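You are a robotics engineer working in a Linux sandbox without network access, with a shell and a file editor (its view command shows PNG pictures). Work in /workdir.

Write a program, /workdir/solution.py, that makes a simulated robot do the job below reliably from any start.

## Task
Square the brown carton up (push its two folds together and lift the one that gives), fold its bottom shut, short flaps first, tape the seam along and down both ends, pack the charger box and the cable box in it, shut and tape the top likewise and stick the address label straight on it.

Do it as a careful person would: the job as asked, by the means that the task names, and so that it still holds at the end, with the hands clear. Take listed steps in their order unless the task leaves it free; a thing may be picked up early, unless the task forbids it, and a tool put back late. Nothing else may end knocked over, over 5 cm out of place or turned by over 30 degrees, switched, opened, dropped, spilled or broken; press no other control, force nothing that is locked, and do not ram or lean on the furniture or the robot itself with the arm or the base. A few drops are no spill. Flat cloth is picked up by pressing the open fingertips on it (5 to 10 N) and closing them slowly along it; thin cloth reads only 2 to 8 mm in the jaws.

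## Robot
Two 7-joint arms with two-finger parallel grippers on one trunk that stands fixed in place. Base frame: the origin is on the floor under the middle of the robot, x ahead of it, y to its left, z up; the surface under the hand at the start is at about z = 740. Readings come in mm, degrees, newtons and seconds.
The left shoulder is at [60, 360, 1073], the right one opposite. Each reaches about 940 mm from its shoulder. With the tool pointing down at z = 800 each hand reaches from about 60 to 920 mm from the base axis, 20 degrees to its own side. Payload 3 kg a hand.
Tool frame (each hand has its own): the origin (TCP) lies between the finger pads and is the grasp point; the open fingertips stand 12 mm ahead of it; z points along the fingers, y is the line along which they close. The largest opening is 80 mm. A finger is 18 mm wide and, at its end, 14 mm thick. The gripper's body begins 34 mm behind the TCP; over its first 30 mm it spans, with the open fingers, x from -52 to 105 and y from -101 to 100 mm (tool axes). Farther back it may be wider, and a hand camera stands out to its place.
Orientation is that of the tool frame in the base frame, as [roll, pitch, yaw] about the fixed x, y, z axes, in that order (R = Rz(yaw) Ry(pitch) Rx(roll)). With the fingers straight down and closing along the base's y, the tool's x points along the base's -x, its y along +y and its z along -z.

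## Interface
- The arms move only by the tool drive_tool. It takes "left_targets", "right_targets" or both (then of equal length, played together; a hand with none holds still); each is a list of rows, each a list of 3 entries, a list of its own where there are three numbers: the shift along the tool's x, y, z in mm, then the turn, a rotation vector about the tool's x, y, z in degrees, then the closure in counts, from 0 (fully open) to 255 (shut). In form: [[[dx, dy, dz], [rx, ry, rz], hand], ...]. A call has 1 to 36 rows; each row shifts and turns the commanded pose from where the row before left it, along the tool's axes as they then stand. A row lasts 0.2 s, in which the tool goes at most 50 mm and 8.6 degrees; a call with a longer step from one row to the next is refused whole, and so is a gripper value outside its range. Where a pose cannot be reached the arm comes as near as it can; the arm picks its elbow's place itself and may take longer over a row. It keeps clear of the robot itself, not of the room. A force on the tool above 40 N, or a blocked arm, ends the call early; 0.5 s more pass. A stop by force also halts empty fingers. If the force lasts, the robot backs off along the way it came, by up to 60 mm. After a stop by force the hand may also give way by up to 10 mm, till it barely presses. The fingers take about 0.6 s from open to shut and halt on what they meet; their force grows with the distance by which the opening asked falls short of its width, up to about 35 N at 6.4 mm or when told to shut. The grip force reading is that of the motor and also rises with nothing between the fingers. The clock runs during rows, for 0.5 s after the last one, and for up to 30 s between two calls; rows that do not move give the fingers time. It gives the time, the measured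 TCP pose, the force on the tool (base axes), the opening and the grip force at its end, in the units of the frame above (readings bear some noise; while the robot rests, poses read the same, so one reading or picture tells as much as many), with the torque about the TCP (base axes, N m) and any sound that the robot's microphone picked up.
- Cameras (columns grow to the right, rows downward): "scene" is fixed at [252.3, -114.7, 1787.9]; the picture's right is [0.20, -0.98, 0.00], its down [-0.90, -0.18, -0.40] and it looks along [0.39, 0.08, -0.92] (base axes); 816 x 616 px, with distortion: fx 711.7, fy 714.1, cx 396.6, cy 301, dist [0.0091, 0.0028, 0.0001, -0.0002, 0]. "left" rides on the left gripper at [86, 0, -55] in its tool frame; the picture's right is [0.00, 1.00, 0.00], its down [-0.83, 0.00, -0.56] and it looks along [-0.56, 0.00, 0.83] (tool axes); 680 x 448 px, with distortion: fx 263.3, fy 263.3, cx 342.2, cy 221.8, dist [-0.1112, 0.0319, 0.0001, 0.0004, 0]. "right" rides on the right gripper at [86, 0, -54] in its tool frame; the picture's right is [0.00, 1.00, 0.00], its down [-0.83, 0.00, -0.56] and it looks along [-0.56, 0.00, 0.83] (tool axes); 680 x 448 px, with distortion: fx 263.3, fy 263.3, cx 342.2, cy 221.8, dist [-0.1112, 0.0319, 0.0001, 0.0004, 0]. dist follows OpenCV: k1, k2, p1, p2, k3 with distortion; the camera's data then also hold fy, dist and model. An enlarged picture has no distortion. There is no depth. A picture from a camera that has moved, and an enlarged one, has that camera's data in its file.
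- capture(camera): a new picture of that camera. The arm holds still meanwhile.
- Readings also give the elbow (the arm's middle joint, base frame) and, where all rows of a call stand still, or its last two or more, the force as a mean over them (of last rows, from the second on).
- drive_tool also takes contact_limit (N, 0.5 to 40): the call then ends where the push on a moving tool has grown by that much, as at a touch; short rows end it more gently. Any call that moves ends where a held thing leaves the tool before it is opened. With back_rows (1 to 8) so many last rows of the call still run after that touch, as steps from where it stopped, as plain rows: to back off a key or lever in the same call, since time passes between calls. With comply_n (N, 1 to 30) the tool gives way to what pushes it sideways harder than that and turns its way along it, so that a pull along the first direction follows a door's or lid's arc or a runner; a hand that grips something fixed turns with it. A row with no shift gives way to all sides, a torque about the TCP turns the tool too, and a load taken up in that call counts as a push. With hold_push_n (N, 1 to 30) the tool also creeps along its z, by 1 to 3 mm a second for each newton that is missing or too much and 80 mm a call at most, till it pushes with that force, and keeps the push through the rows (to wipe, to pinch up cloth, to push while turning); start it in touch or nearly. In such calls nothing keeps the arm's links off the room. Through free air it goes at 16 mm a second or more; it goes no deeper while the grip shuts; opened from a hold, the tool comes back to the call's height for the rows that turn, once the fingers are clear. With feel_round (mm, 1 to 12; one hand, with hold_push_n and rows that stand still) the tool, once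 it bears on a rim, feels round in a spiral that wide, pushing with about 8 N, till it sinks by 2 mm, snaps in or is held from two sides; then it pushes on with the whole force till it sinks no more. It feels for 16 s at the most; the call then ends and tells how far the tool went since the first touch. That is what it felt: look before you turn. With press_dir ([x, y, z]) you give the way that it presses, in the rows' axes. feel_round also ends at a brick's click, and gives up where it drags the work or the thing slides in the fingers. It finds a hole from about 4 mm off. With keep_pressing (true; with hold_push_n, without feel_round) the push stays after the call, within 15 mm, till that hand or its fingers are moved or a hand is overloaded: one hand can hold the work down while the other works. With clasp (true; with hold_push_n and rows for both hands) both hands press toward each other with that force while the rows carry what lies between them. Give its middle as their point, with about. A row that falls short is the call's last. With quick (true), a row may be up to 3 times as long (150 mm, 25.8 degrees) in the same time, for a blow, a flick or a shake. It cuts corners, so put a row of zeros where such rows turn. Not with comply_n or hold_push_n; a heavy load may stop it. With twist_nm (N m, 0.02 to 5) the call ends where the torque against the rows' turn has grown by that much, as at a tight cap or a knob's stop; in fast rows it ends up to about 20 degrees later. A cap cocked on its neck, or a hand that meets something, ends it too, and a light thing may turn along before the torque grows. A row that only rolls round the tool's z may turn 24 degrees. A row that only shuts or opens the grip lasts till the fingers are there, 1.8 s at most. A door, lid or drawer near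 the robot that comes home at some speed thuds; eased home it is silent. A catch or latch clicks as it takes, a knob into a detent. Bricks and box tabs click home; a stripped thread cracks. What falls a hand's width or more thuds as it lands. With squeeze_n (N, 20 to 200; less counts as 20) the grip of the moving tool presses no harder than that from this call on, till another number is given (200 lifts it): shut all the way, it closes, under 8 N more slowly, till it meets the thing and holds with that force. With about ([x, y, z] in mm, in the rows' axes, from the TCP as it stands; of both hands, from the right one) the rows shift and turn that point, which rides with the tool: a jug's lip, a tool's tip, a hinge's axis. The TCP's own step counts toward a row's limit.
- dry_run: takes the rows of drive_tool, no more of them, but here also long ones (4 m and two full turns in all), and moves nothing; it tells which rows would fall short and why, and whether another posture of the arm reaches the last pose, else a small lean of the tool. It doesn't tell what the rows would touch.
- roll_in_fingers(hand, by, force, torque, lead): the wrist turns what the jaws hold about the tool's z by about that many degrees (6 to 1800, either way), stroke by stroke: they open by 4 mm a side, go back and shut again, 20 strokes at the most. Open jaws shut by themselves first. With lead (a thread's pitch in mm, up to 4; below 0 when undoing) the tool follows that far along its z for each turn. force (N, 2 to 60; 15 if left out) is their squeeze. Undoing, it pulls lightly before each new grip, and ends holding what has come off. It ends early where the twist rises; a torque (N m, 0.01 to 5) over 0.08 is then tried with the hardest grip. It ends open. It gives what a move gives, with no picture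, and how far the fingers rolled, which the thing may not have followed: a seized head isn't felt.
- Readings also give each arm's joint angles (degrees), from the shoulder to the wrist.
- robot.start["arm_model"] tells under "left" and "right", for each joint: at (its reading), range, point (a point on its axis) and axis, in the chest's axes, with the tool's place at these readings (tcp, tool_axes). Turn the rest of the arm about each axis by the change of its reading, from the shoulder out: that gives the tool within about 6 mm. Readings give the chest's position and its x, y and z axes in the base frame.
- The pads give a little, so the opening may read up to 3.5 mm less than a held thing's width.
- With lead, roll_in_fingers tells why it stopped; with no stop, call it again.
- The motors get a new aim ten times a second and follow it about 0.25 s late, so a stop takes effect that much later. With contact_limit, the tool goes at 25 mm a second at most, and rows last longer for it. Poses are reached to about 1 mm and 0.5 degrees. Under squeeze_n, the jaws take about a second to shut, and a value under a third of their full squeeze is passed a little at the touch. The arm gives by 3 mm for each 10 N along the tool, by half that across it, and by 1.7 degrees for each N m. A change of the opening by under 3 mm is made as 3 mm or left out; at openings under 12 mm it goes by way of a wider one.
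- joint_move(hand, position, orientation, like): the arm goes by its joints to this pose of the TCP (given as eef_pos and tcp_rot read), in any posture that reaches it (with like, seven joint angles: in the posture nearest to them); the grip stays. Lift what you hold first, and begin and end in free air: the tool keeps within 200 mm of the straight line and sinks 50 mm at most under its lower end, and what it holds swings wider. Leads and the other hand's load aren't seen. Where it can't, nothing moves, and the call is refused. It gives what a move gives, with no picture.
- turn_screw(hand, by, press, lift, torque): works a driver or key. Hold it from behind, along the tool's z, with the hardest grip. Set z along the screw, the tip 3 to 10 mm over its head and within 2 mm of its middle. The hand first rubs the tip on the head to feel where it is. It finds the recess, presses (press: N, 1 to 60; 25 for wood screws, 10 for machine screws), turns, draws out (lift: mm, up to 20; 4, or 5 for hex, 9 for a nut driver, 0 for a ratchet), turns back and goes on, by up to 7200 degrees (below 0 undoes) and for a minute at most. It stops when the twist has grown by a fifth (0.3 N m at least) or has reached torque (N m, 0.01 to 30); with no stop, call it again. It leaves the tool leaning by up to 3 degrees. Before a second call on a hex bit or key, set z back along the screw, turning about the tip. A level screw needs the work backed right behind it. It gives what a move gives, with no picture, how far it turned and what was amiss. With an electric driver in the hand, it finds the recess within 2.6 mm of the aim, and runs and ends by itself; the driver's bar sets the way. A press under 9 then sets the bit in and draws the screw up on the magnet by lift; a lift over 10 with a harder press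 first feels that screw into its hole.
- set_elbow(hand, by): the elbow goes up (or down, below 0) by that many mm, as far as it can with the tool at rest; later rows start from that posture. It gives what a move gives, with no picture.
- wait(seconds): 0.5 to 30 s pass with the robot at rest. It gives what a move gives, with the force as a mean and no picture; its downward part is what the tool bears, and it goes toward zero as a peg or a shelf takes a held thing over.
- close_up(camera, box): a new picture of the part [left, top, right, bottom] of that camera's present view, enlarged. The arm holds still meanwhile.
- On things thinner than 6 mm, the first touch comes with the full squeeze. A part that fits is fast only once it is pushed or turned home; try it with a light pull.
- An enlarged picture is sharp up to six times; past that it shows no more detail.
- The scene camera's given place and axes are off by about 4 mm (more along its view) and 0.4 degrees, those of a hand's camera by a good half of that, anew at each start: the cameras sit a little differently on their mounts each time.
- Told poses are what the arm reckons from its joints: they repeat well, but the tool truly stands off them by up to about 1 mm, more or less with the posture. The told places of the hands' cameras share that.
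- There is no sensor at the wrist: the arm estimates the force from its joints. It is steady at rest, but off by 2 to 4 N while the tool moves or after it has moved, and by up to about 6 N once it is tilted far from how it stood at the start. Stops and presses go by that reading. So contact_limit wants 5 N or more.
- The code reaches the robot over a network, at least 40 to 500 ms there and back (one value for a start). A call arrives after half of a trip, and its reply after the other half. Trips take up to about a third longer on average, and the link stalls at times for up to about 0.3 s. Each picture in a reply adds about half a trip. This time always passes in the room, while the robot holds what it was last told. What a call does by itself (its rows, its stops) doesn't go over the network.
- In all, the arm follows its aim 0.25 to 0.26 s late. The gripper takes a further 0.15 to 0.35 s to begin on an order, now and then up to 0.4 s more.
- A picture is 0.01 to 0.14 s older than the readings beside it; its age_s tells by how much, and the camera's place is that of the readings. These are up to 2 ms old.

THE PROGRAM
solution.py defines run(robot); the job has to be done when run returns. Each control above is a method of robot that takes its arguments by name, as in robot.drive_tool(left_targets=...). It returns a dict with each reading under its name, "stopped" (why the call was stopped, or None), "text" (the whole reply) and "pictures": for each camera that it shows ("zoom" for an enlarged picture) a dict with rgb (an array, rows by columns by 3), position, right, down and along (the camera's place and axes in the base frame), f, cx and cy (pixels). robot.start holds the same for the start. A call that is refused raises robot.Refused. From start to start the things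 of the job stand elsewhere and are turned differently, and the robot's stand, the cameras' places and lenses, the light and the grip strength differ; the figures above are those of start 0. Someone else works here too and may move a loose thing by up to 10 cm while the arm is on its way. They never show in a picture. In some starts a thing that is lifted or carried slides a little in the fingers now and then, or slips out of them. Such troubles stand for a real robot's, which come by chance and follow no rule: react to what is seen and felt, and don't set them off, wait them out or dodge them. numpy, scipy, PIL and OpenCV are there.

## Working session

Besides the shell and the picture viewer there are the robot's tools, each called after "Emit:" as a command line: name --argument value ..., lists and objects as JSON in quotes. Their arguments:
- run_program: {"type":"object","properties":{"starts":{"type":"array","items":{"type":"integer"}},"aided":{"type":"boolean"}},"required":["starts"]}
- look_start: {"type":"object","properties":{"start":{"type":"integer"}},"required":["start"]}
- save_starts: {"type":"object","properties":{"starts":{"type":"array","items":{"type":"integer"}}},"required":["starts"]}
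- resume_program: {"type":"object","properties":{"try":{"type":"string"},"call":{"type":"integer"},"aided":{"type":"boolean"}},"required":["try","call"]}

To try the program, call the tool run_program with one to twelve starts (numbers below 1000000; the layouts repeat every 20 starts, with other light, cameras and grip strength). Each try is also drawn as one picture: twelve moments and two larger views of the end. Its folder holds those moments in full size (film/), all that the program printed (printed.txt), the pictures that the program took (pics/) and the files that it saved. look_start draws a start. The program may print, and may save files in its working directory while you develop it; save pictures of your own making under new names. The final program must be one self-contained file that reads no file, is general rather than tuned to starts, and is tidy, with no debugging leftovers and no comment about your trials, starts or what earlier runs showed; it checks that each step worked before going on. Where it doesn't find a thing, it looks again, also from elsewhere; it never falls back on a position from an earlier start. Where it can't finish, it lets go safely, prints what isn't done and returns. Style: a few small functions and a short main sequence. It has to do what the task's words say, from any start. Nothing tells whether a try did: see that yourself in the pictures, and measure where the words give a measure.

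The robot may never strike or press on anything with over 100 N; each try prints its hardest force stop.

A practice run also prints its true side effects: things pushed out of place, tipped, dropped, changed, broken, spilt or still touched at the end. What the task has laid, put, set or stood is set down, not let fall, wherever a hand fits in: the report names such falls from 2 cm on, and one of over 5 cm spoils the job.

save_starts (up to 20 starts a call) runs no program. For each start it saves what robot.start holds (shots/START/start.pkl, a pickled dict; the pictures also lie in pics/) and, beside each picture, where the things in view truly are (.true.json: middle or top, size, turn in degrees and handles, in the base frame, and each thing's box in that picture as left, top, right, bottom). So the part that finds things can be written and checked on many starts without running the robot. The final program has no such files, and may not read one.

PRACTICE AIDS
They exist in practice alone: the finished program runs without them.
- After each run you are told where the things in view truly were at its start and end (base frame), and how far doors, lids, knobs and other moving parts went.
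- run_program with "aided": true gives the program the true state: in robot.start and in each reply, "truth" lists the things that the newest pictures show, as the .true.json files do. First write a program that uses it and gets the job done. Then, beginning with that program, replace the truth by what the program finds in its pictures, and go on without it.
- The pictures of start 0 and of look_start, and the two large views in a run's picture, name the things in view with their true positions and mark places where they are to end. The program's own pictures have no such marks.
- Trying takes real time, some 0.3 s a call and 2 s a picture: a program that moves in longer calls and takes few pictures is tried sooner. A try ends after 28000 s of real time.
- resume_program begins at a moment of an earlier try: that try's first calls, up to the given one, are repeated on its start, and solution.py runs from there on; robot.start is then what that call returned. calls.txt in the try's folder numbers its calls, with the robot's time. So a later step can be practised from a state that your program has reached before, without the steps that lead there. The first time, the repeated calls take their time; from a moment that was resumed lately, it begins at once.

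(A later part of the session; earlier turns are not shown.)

```bash
cd /workdir/dev; wc -l p/*.py
```

```text
  282 p/1_base.py
  299 p/2_see.py
   58 p/2_truth.py
  659 p/3_steps.py
   47 p/4_main.py
   83 p/5_dev.py
    0 p/6_peek.py
   83 p/7_all.py
   50 p/x1.py
   50 p/x1_keep.py
   20 p/x2.py
   42 p/x3.py
   26 p/x4.py
 1699 total
```

```bash
cd /workdir/dev; cat p/1_base.py
```

```text
"""Squares up, tapes, packs, shuts and labels the brown carton.

Lengths are in mm, angles in degrees, forces in N, all in the base frame.
A pose is a pair (position of the TCP, rotation matrix of the tool).
"""
import itertools
from contextlib import suppress

import cv2
import numpy as np
from scipy.optimize import minimize
from scipy.spatial.transform import Rotation

X, Y, Z = np.eye(3)
HANDS = {'left': 1, 'right': -1}
TABLE = 740.0
DOWN = np.diag([-1.0, 1.0, -1.0])
HOME = {'left': np.array([430.0, 330.0, 1120.0]), 'right': np.array([430.0, -380.0, 1120.0])}
EASY_POSTURE = [0, -30, 0, 145, 0, 65, 0]

# The carton: half its inner length and width, its card, its flaps, and how far the
# hinges of the long and the short flaps lie from the middle of the walls.
HALF_LENGTH, HALF_WIDTH, CARD, FLAP = 100.0, 70.0, 3.0, 71.0
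LONG_HINGE, SHORT_HINGE = 50.5, 47.0
BOTTOM_UP, TOP_UP = LONG_HINGE + FLAP - 0.7, LONG_HINGE + CARD  # height of the walls' middle
BOXES = {'charger': (85.0, 52.0, 36.0), 'cable': (100.0, 48.0, 26.0)}
GUN_GRIP, GUN_NOSE = (-44.0, -16.0, 27.0), (147.0, -61.0, 0.0)  # in the frame of the lying gun
ON_EDGE, ON_END = (90,), (270,)  # the shapes of a gun and of a box that have fallen and stand upright
CAMERA = np.array([86.0, 0.0, -55.0])  # in the tool frame
ROLLER, ROLLER_RADIUS = np.array([-186.0, -35.5, 0.0]), 11.0  # in the tool frame
LABEL_LENGTH, LABEL_WIDTH, LABEL_TAB, FEEDER_HEIGHT = 114.0, 76.0, 37.0, 75.0


class Hitch(Exception):
    """A step did not go as it should."""


class OutOfReach(Hitch):
    """A hand fell well short of its pose."""


# ---------------------------------------------------------------- geometry

def sin(angle):
    return np.sin(np.radians(angle))


def cos(angle):
    return np.cos(np.radians(angle))


def wrap(angle, period=360):
    return (angle + period / 2) % period - period / 2


def heading(angle):
    return np.array([cos(angle), sin(angle), 0.0])


def spin(axis, angle):
    return Rotation.from_rotvec(np.asarray(axis) * angle, degrees=True).as_matrix()


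def turn_between(start, end):
    return Rotation.from_matrix(start.T @ end).as_rotvec(degrees=True)


def tool_pose(point, fingers, camera, at=(0, 0, 0)):
    """The pose with the tool's z and x along the given ways and its point `at` on `point`."""
    side = np.cross(fingers, camera)
    side /= np.linalg.norm(side)
    axes = np.column_stack([np.cross(side, fingers), side, fingers])
    return point - axes @ at, axes


def shifted(pose, by):
    return pose[0] + by, pose[1]


def reach(hand, point):
    """How far a point lies from a shoulder, seen from above."""
    return np.hypot(point[0] - 60, point[1] - 360 * HANDS[hand])


def lean_and_roll(hand, axes):
    """Splits a tool's turn from DOWN into a lean and a roll (camera inward is positive)."""
    across = np.cross(-Z, axes[:, 2])
    size = np.linalg.norm(across)
    lean = across / max(size, 1e-9) * np.degrees(np.arctan2(size, -axes[2, 2]))
    camera = spin(lean, -1) @ axes[:, 0]
    return lean, np.degrees(np.arctan2(-HANDS[hand] * camera[1], -camera[0]))


class Place:
    """Where a thing stands on the table: u is its long way, v points to the left of that.

    `shape` holds angles: a tube's corner, an open carton's long and short flaps, or how far
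    a small thing has tipped over about its long way.
    """

    def __init__(self, x, y, yaw, *shape):
        self.x, self.y, self.yaw, self.shape = x, y, yaw, shape
        self.u, self.v = heading(yaw), heading(yaw + 90)

    def at(self, along=0.0, across=0.0, up=0.0):
        return np.array([self.x, self.y, TABLE + up]) + along * self.u + across * self.v

    def distance(self, other):
        return np.hypot(self.x - other.x, self.y - other.y)

    def is_at(self, other, mm, degrees):
        return self.distance(other) < mm and abs(wrap(self.yaw - other.yaw)) < degrees

    def tipped(self):
        return self.shape[0] > 0

    def shaped(self, *shape):
        return Place(self.x, self.y, self.yaw, *shape)

    def moved(self, by):
        return Place(self.x + by[0], self.y + by[1], self.yaw, *self.shape)

    def turned(self, by):
        return Place(self.x, self.y, self.yaw + by, *self.shape)

    def facing(self, yaw):
        """The same place of a thing with like ends, with u the way that is nearer to yaw."""
        return self.turned(yaw - self.yaw + wrap(self.yaw - yaw, 180))


# Where the work is done: in easy reach of both arms, in front of the things at the back.
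FLAT_STATION = Place(468, -110, -103)
FLAP_STATION = Place(505, -40, 80)
TAPE_STATION = Place(522, -30, -8)
LABEL_STATION = Place(490, -130, 0)
SIDING = Place(490, 90, -8)
GUN_STATION = Place(545, -410, 0, 0)
PARKING = (Place(425, 245, 180, 0), Place(550, 245, 180, 0))
CLEAR_OF_FEEDER = -38 * X  # the left hand sticks out toward the label feeder as it turns the carton
HOLD = -55.0  # where along the seam the left hand holds the flaps down
ASIDE = 22.0  # how far to the side of the seam the label's middle goes


# ---------------------------------------------------------------- arms

class Arms:
    """Drives both hands along poses and keeps the last readings."""

    def __init__(self, robot):
        self.robot, self.reply, self.heard = robot, robot.start, ''
        self.aim = {hand: self.pose(hand) for hand in HANDS}
        self.gap = {hand: 80.0 for hand in HANDS}
        self.camera_offset = {hand: np.zeros(3) for hand in HANDS}
        self.table_tone = {}  # for each hand's camera
        self.put_back = {}  # for each hand: how to set down what it took last

    def pose(self, hand):
        axes = Rotation.from_euler('xyz', self.reply[hand + '_tcp_rot'], degrees=True)
        return np.array(self.reply[hand + '_eef_pos']), axes.as_matrix()

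    def opening(self, hand):
        return self.reply[hand + '_opening']

    def lift(self, hand):
        """The upward force on a hand."""
        return self.reply[hand + '_force'][2]

    def holds(self, hand):
        return self.gap[hand] == 0 and self.opening(hand) > 12

    def move(self, left=None, right=None, step=45.0, turn=8.0, rest=0, gap=None, **options):
        """Goes through a pose or a list of poses for each hand named, the hands in step."""
        paths = {hand: [self.aim[hand]] + (path if isinstance(path, list) else [path])
                 for hand, path in zip(HANDS, (left, right)) if path}
        rows = {hand: [] for hand in paths}
        for leg in range(1, max(map(len, paths.values()))):
            ends = {hand: (path + path[-1:] * leg)[leg - 1:leg + 1] for hand, path in paths.items()}
            count = int(np.ceil(max(max(np.linalg.norm(b[0] - a[0]) / step,
                                        np.linalg.norm(turn_between(a[1], b[1])) / turn, 0.5)
                                    for a, b in ends.values())))
            for hand, (a, b) in ends.items():
                rows[hand] += [(a[0] + (b[0] - a[0]) * part, a[1] @ spin(turn_between(a[1], b[1]), part))
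                               for part in np.arange(1, count + 1) / count]
        for hand in rows:
            rows[hand] += rows[hand][-1:] * rest
            self.gap[hand] = self.gap[hand] if gap is None else gap
        for first in range(0, len(rows[hand]), 36):
            self.drive({hand: poses[first:first + 36] for hand, poses in rows.items()}, dict(options))

    def drive(self, rows, order):
        """One call of drive_tool."""
        for hand, poses in rows.items():
            closure = int(round(255 * (1 - self.gap[hand] / 80)))
            order[hand + '_targets'] = [
                [(a[1].T @ (b[0] - a[0])).tolist(), turn_between(a[1], b[1]).tolist(), closure]
                for a, b in zip([self.aim[hand]] + poses, poses)]
        self.reply = self.robot.drive_tool(**order)
        self.aim.update({hand: poses[-1] for hand, poses in rows.items()})
        lines = self.reply['text'].split('\n')
        self.heard += ' '.join(line for line in lines if line.startswith('heard'))
        if self.reply['stopped']:
            self.aim = {hand: self.pose(hand) for hand in HANDS}
            raise Hitch(self.reply['stopped'])
        for hand in rows:
            if any(line.startswith(hand) and 'short by' in line for line in lines):
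                wanted, self.aim[hand] = self.aim[hand], self.pose(hand)
                if (np.linalg.norm(wanted[0] - self.aim[hand][0]) > 12
                        or np.linalg.norm(turn_between(wanted[1], self.aim[hand][1])) > 10):
                    raise OutOfReach(f'the {hand} hand cannot reach')

    def fly(self, gap=None, step=45.0, **goals):
        """Goes through free air, each wrist rolling the way round that its joint allows."""
        ends, count = {}, 1
        for hand, (point, axes) in goals.items():
            lean, roll = lean_and_roll(hand, self.aim[hand][1])
            joint = self.reply[hand + '_joint angles'][6]
            start = np.r_[self.aim[hand][0], lean, joint + wrap(roll - joint)]
            lean, roll = lean_and_roll(hand, axes)
            way = np.r_[point, lean, wrap(roll + 55) - 55] - start
            ends[hand] = start, way
            count = max(count, np.linalg.norm(way[:3]) / step, np.linalg.norm(way[3:]) / 7.9)
        parts = np.linspace(0, 1, int(np.ceil(count)) + 1)[1:, None]
        self.move(gap=gap, **{
            hand: [(s[:3], spin(s[3:6], 1) @ spin(Z, HANDS[hand] * s[6]) @ DOWN) for s in start + parts * way]
            for hand, (start, way) in ends.items()})

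    def both(self, pairs, **how):
        """Moves through a list of (left pose, right pose)."""
        self.move(left=[pair[0] for pair in pairs], right=[pair[1] for pair in pairs], **how)

    def jaws(self, hand, gap, **options):
        self.move(gap=gap, rest=4, **{hand: self.aim[hand]}, **options)

    def lower(self, hand, pose, slowly=45.0):
        """Comes down on a pose, the last part by feel. Tells how far above it the hand met something."""
        self.move(step=30, rest=1, **{hand: shifted(pose, slowly * Z)})
        try:
            self.move(contact_limit=10, step=5, **{hand: pose})
        except Hitch as stop:
            if 'as was asked' not in str(stop):
                raise
            self.aim[hand] = shifted(pose, (self.aim[hand][0][2] - pose[0][2]) * Z)
        return self.aim[hand][0][2] - pose[0][2]

    def home(self, *hands):
        """Draws the hands back, and resets an arm that is off its aim or whose joints have crept."""
        with suppress(OutOfReach):
            self.fly(**{hand: (HOME[hand], DOWN) for hand in hands or HANDS})
        for hand in hands or HANDS:
            if (np.abs(np.subtract(self.reply[hand + '_joint angles'], EASY_POSTURE)).max() > 50
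                    or np.linalg.norm(self.pose(hand)[0] - HOME[hand]) > 2.5):
                self.reply = self.robot.joint_move(hand=hand, position=HOME[hand].tolist(),
                                                   orientation=[180, 0, 180], like=EASY_POSTURE)
                self.aim[hand] = HOME[hand], DOWN

    def withdraw(self):
        """Backs the hands off whatever they touch, sets down what they hold and draws them back."""
        self.reply = self.robot.wait(seconds=1)
        for hand in sorted(HANDS, key=lambda name: -self.aim[name][0][2]):
            for action in (self.back_off, self.set_down, self.let_go, self.home):
                with suppress(Hitch, self.robot.Refused):
                    action(hand)

    def back_off(self, hand):
        point, axes = self.aim[hand]
        if self.opening(hand) < 12:
            self.jaws(hand, 20)
        point = point + 10 * Z - (25 * axes[:, 2] if axes[2, 2] > -0.45 else 0)
        self.move(step=20, **{hand: [(point, axes), (np.maximum(point, [0, -np.inf, TABLE + 280]), axes)]})

    def set_down(self, hand):
        if self.holds(hand):
            self.put_back[hand]()

    def let_go(self, hand):
        """What could not be put back is lowered where it is, till it touches something."""
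        if self.holds(hand):
            point, axes = self.aim[hand]
            while point[2] > TABLE + 25 and self.lower(hand, (point := point - 20 * Z, axes), 20) < 1:
                pass
            self.jaws(hand, 80)
            self.back_off(hand)
```

```bash
cd /workdir/dev; cat p/2_see.py
```

```text
# ---------------------------------------------------------------- seeing

FINGER_ROW = 282  # below this row a hand's camera sees its own fingers
# For each kind of thing: its colour, the height to aim at, the distance and slant to look from.
KINDS = {'flat': ('card', 8, 470, 19), 'tube': ('card', 90, 470, 36), 'open': ('card', 50, 440, 19),
         'shut': ('card', 40, 400, 19), 'gun': ('red', 40, 370, 19), 'label': ('white', 75, 240, 19),
         'charger': ('blue', 25, 280, 19), 'cable': ('orange', 20, 280, 19)}
SHAPES = {'tube': [(90,), (50,), (10,)], 'gun': [(0,), (180,)],
          **dict.fromkeys(BOXES, [(0,), (90,), ON_END])}


def block(along, across, up):
    return np.array(list(itertools.product(along, across, up)), float)


def box_size(name, box):
    length, width, height = BOXES[name]
    if box.shape == ON_END:
        return height, width, length
    return (length, height, width) if box.tipped() else (length, width, height)


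def outline(kind, place, middle):
    """The convex parts of a thing, each as its corners (along, across, up)."""
    length, width, span, shape = HALF_LENGTH + CARD, HALF_WIDTH + CARD, LONG_HINGE + FLAP, place.shape
    if kind == 'flat':
        return [block((-170, 170), (-span + 1, span - 1), (0, 8))]
    if kind == 'tube':
        base = block((-length, length), (-span + 1, span - 1), [0])
        return [np.r_[base, base + [2 * HALF_WIDTH * cos(shape[0]), 0, 2 * width * sin(shape[0])]]]
    if kind == 'shut':
        return [block((-length, length), (-width, width), (0, middle + TOP_UP))]
    if kind == 'open':
        parts = [block((-length, length), (-width, width), (0, middle + SHORT_HINGE))]
        for angle, out, half, side, up in ((shape[0], Y, HALF_WIDTH, X * (HALF_LENGTH - CARD), LONG_HINGE),
                                           (shape[1], X, HALF_LENGTH, Y * (HALF_WIDTH - CARD), SHORT_HINGE)):
            parts += [np.array([on_flap(way * half + (middle + up) * Z + end * side, way, angle, radius, off)
                                for end, radius, off in block((-1, 1), (0, FLAP), (0, CARD))])
                      for way in (out, -out)]
        return parts
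    if kind == 'gun':
        ring = np.array([heading(angle) for angle in range(0, 360, 12)])
        handle = ring[:, [2, 0, 1]] * [0, 11.3, 18] + [0, -16, 29]
        hub = 35.5 * ring + [36, 8.5, 53]
        if place.tipped():  # mirrored, and half hidden by the side plate
            return [part * [1, -1, 1] for part in (np.r_[handle - [149, 0, 5], handle - 39 * X], hub[hub[:, 1] > 22])]
        return [np.r_[handle - 152 * X, handle - 26 * X], hub]
    if kind == 'label':
        return [block((-LABEL_LENGTH / 2, LABEL_LENGTH / 2), (-LABEL_WIDTH / 2, LABEL_WIDTH / 2),
                      [middle + FEEDER_HEIGHT])]
    length, width, height = box_size(kind, place)
    return [block((-length / 2, length / 2), (-width / 2, width / 2), (middle, middle + height))]


class View:
    """A picture from a hand's camera, freed of distortion, with its colours told from the table's.

    Unless the table's tone is given, it is taken from the picture, and the part with the fingers is left out.
    """

    def __init__(self, picture, offset=0.0, tone=None):
        self.lens = np.array([[picture['f'], 0, picture['cx']], [0, picture['fy'], picture['cy']], [0, 0, 1]])
        self.eye = picture['position'] + offset
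        self.axes = np.column_stack([picture['right'], picture['down'], picture['along']])
        rgb = cv2.undistort(picture['rgb'], self.lens, picture['dist'])[:None if tone else FINGER_ROW]
        r, g, b = cv2.split(np.log(cv2.GaussianBlur(rgb.astype(np.float32), (0, 0), 0.7) + 4))
        table = b - r >= min(0.2, np.percentile(b - r, 90))
        self.tone = tone or [np.median(part[table]) for part in (r - g, b - g, g)]
        red, blue, light = (part - level for part, level in zip((r - g, b - g, g), self.tone))
        self.light, self.red = light, red
        clipped = rgb[..., 0] > 220
        self.masks = {'table': np.hypot(red, blue) < 0.13,
                      'card': (blue < -0.42) & (red < 0.76),
                      'red': (red > 0.62) & (red + 0.8 * blue > 0.42),
                      'orange': ((red > 0.6) | clipped & (blue < -0.64)) & (red + 0.8 * blue < 0.42),
                      'blue': blue - red > 0.3,
                      'white': (light > 0.3) & (blue < -0.08) & (blue > -0.4),
                      'shaded white': (light > 0.05) & (blue < -0.08) & (blue > -0.4)}

    def pixels(self, points):
        seen = (points - self.eye) @ self.axes @ self.lens.T
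        return seen[..., :2] / np.maximum(seen[..., 2:], 1)

    def point(self, pixel, up):
        ray = self.axes @ np.linalg.solve(self.lens, [*pixel, 1])
        return self.eye + ray * (TABLE + up - self.eye[2]) / ray[2]

    def draw(self, place, parts):
        canvas = np.zeros(self.light.shape, np.uint8)
        for part in parts:
            corners = self.pixels(place.at() + part @ np.array([place.u, place.v, Z]))
            hull = cv2.convexHull(np.round(16 * corners).astype(np.int32))
            cv2.fillConvexPoly(canvas, hull, 255, cv2.LINE_AA, 4)
        return canvas

    def sample(self, image, points):
        spots = self.pixels(points).astype(np.float32)
        return cv2.remap(image, spots, None, cv2.INTER_LINEAR, borderMode=cv2.BORDER_REPLICATE)

    def blobs(self, colour, join=True):
        """The largest patches of a colour, their holes filled; the gun's two red ones are joined."""
        mask = self.masks[colour].astype(np.uint8)
        solid = cv2.morphologyEx(mask, cv2.MORPH_OPEN, np.ones((3, 3)))
        if colour in ('blue', 'orange'):  # takes in the thin, pale rims round the print
            solid = (mask if colour == 'blue' else self.red > 0.5) & cv2.dilate(solid, np.ones((11, 11)))
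        if colour == 'card':
            solid = cv2.dilate(solid, cv2.getStructuringElement(cv2.MORPH_CROSS, (3, 3)))
        mask = cv2.morphologyEx(solid, cv2.MORPH_CLOSE, np.ones((5, 5)))
        contours = cv2.findContours(mask, cv2.RETR_EXTERNAL, cv2.CHAIN_APPROX_SIMPLE)[0]
        contours = sorted((c for c in contours if cv2.contourArea(c) > 150), key=cv2.contourArea, reverse=True)[:6]
        if colour not in ('card', 'red'):
            contours = [cv2.convexHull(contour) for contour in contours]
        blobs = [cv2.drawContours(np.zeros_like(mask), [contour], -1, 255, cv2.FILLED) for contour in contours]
        return [blobs[0] | blobs[1]] if colour == 'red' and join and len(blobs) > 1 else blobs

    def centre(self, patch, up):
        sums = cv2.moments(patch)
        return self.point(np.array([sums['m10'], sums['m01']]) / max(sums['m00'], 1), up)[:2]

    def support(self, kind, place, middle):
        """How many more pixels within the thing's outline at this place have its colour than the table's."""
        drawn = self.draw(place, outline(kind, place, middle)) > 127
        return self.masks[KINDS[kind][0]][drawn].sum() - self.masks['table'][drawn].sum()

    def has_inside(self, name, box, carton, floor):
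        """Whether a good part of a box shows within the walls of the open carton."""
        length, width, height = box_size(name, box)
        inside, lid = (self.draw(carton, [block((-a, a), (-b, b), [floor + height])]) > 127
                       for a, b in ((HALF_LENGTH, HALF_WIDTH), (width / 2, length / 2)))
        return (inside & self.masks[KINDS[name][0]] & (self.light > -1.1)).sum() > 0.35 * lid.sum()

    def find(self, kind, guess=Place(0, 0, 0), middle=0.0):
        """The place where the thing's outline best covers a patch of its colour, or None."""
        colour, up = KINDS[kind][:2]
        period = 360 if kind == 'gun' else 180

        def drawn(numbers):
            return self.draw(Place(*numbers), outline(kind, Place(*numbers), middle))

        def misfit(numbers, blob):
            difference = cv2.blur(cv2.subtract(drawn(numbers), blob, dtype=cv2.CV_32F), (7, 7))
            return cv2.norm(difference, cv2.NORM_L2SQR) / cv2.norm(blob, cv2.NORM_L2SQR)

        def centred(spot, *angles):
            numbers = np.r_[spot, angles]
            for _ in range(3):
                numbers[:2] += np.clip(spot - self.centre(drawn(numbers), up + middle), -80, 80)
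            return numbers

        def refined(numbers, blob, sizes):
            free, fixed = np.split(numbers, [5 if colour == 'card' else 3])
            for size in sizes:
                free = minimize(lambda trial: misfit(np.r_[trial, fixed], blob), free, method='Nelder-Mead', options={
                    'initial_simplex': free + size * np.eye(len(free) + 1, len(free)),
                    'xatol': size / 20, 'fatol': 1, 'maxfev': 200}).x
            return misfit(np.r_[free, fixed], blob), (*free, *fixed)

        fits, blobs = [], self.blobs(colour) + (self.blobs('shaded white') if colour == 'white' else [])
        if colour in ('white', 'orange'):  # a piece of floor or tape may look right where the picture cuts it
            blobs = [blob for blob in blobs if blob.sum() == blob[1:-1, 1:-1].sum()]
        if colour == 'orange':  # and so may the tape that is drawn on the board at the back
            blobs = [blob for blob in blobs if self.centre(blob, up)[0] < 850]
        for blob, shape in itertools.product(blobs, SHAPES.get(kind, [guess.shape])):
            spot = self.centre(blob, up + middle)
            starts = [centred(spot, guess.yaw + wrap(turn, period), *shape) for turn in range(0, period, 12)]
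            costs = [misfit(start, blob) for start in starts]
            fits += [(*refined(starts[i], blob, (20, 6)), blob) for i in {0, np.argmin(costs)} if costs[i] < 1]
        least, numbers, blob = min(fits, key=lambda fit: fit[0], default=(1, (), None))
        if least > 0.3:
            return None
        if colour == 'card':  # the tape roll may adjoin the patch
            blob = blob & cv2.dilate(drawn(numbers), np.ones((19, 19)))
        least, numbers = refined(numbers, blob, (4, 2))
        if least > 0.1:
            return None
        return self.by_slits(Place(*numbers)) if kind == 'flat' else Place(*numbers)

    def gun_on_edge(self):
        """The place of the roll of a gun that does not lie flat, u pointing away from the handle, or None."""
        for handle in [self.centre(blob, 35) for blob in self.blobs('red', join=False)[:1]]:
            for tape in self.blobs('orange'):
                way = self.centre(tape, 95) - handle
                if np.hypot(*way) < 300:
                    way /= np.hypot(*way)
                    back = min((self.point(pixel, 75)[:2] - handle) @ way for pixel in np.argwhere(tape.T)[::5])
                    return Place(*(handle + way * (back + 62)), np.degrees(np.arctan2(way[1], way[0])), *ON_EDGE)
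        return None

    def by_slits(self, flat):
        """Turns the flat carton's u to the fold that gives: the dark slits between the flaps lie off the other way."""
        def light(slit):
            points = block(np.arange(-8, 9) + slit, np.r_[-112:-58:3, 60:114:3], [8]) @ [flat.u, flat.v, Z]
            return self.sample(self.light, (flat.at() + points).reshape(17, -1, 3)).mean(axis=1)

        return Place(flat.x, flat.y, flat.yaw + (0 if np.ptp(light(-30)) > np.ptp(light(30)) else 180))


def view_pose(hand, point, distance, slant=19, side=0):
    """A pose from which the hand's camera sees the point: from the robot, or turned to its own side."""
    lean = max(slant - 19, np.interp(reach(hand, point), [620, 820], [0, 18]))
    ahead = heading(-HANDS[hand] * side)
    eye = point + distance * (Z * cos(lean + 19) - ahead * sin(lean + 19))
    return tool_pose(eye, ahead * sin(lean) - Z * cos(lean), -ahead, CAMERA)


def snap(arms, hand, close=False):
    picture = arms.robot.capture(camera=hand)['pictures'][hand]
    view = View(picture, arms.pose(hand)[1] @ arms.camera_offset[hand], arms.table_tone[hand] if close else None)
    arms.table_tone[hand] = view.tone
    return view


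def look(arms, hand, kind, guess, middle=0.0, farther=0.0, side=0):
    _, up, distance, slant = KINDS[kind]
    with suppress(OutOfReach):
        arms.fly(**{hand: view_pose(hand, guess.at(up=up + middle), distance + farther, slant, side)})
    view = snap(arms, hand)
    return view.find(kind, guess, middle) or (view.gun_on_edge() if kind == 'gun' else None)


def locate(arms, hand, kind, guess, middle=0.0):
    """Finds a thing from close above; if it is not where it was, looks from farther off and from elsewhere."""
    farther = max(540 - KINDS[kind][2], 100)
    wider = [(guess, farther, 0), (guess, farther, 70)]
    wider += [(Place(x, y * HANDS[hand], guess.yaw, *guess.shape), farther, 0)
              for x, y in ((480, 300), (700, 300), (580, 0))]
    for _ in range(6):
        found = look(arms, hand, kind, guess, middle)
        close = found and found.distance(guess) < 45
        while wider and not found:
            spot, farther, side = wider.pop(0)
            found = look(arms, hand, kind, spot, middle, farther, side)
        if not found:
            break
        guess = found
        if close:
            return guess
    raise Hitch(f'nothing of the kind "{kind}" is to be seen')


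def confirm(arms, hands, kind, place, middle=0.0):
    """Makes sure, with the hands at a thing, that no other place nearby agrees better with what they see."""
    views = [snap(arms, hand, close=True) for hand in hands]
    nearby = [place.moved(far * heading(way)) for far in (30, 60, 90) for way in range(0, 360, 30)]
    here, *elsewhere = (sum(view.support(kind, spot, middle) for view in views) for spot in [place] + nearby)
    if here <= (0.9 if KINDS[kind][0] == 'card' else 0.7) * max(0, *elsewhere):
        raise Hitch(f'the "{kind}" thing is no longer where it was')


def survey(arms, seen):
    """Finds all five things roughly, with both hands' cameras."""
    found = {}
    for x, left, right in ((640, 110, -400), (740, 220, -300), (520, 30, -480)):
        arms.fly(left=view_pose('left', np.array([x, left, TABLE]), 540),
                 right=view_pose('right', np.array([x, right, TABLE]), 540))
        views = {hand: snap(arms, hand) for hand in HANDS}
        for kind in ('flat', 'gun', 'label', 'charger', 'cable'):
            for hand in ('right', 'left') if kind in ('flat', 'gun') else HANDS:
                found[kind] = found.get(kind) or views[hand].find(kind)
        if all(found.values()):
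            seen.update(found, carton=found['flat'], label=found['label'].facing(0))
            return arms.home('right')
    raise Hitch('not found: ' + ', '.join(kind for kind in found if not found[kind]))


def calibrate(arms, hand, flat):
    """Learns how the camera sits on its mount: its error turns with the hand, the carton stays."""
    places, turns = [], []
    for side in (100, 0):
        places.append(look(arms, hand, 'flat', flat, side=side))
        turns.append(arms.pose(hand)[1][:2, :2])
    if all(places):
        offset = np.linalg.solve(turns[0] - turns[1], (places[1].at() - places[0].at())[:2])
        if np.linalg.norm(offset) < 10:
            arms.camera_offset[hand][:2] += offset


def handle_angle(arms):
    """How far the held gun's handle has swung up toward the camera, judged by how wide it looks."""
    picture = arms.robot.capture(camera='right')['pictures']['right']
    band = picture['rgb'][70:90, int(picture['cx'])::-1].astype(float)  # the half with the table behind it
    half = np.cumprod(band[..., 0] > 1.5 * band[..., 1:].max(axis=2), axis=1).sum(axis=1).mean()
    return np.degrees(np.arctan(0.64 - 0.145 * picture['f'] / max(half, 1)))


def tape_gaps(arms, carton, middle):
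    """Looks from both ends, and counts the spots on the seam and the end walls that show no tape."""
    top, end, gaps = middle + TOP_UP, HALF_LENGTH + CARD, 0
    for way in (-1, 1):
        eye = carton.at(way * (end + 115), 0, top + 170)
        arms.fly(left=tool_pose(eye, -Z, way * X, CAMERA))
        view = snap(arms, 'left')
        spots = [(along, top) for along in range(5, 96, 15)] + [(end, top - down) for down in (16, 24, 32)]
        left, strip, right = view.sample(view.red, np.array(
            [[carton.at(way * along, across, up) for along, up in spots] for across in (48, 0, -48)]))
        gaps += np.sum(strip - (left + right) / 2 < 0.09)
    return gaps
```

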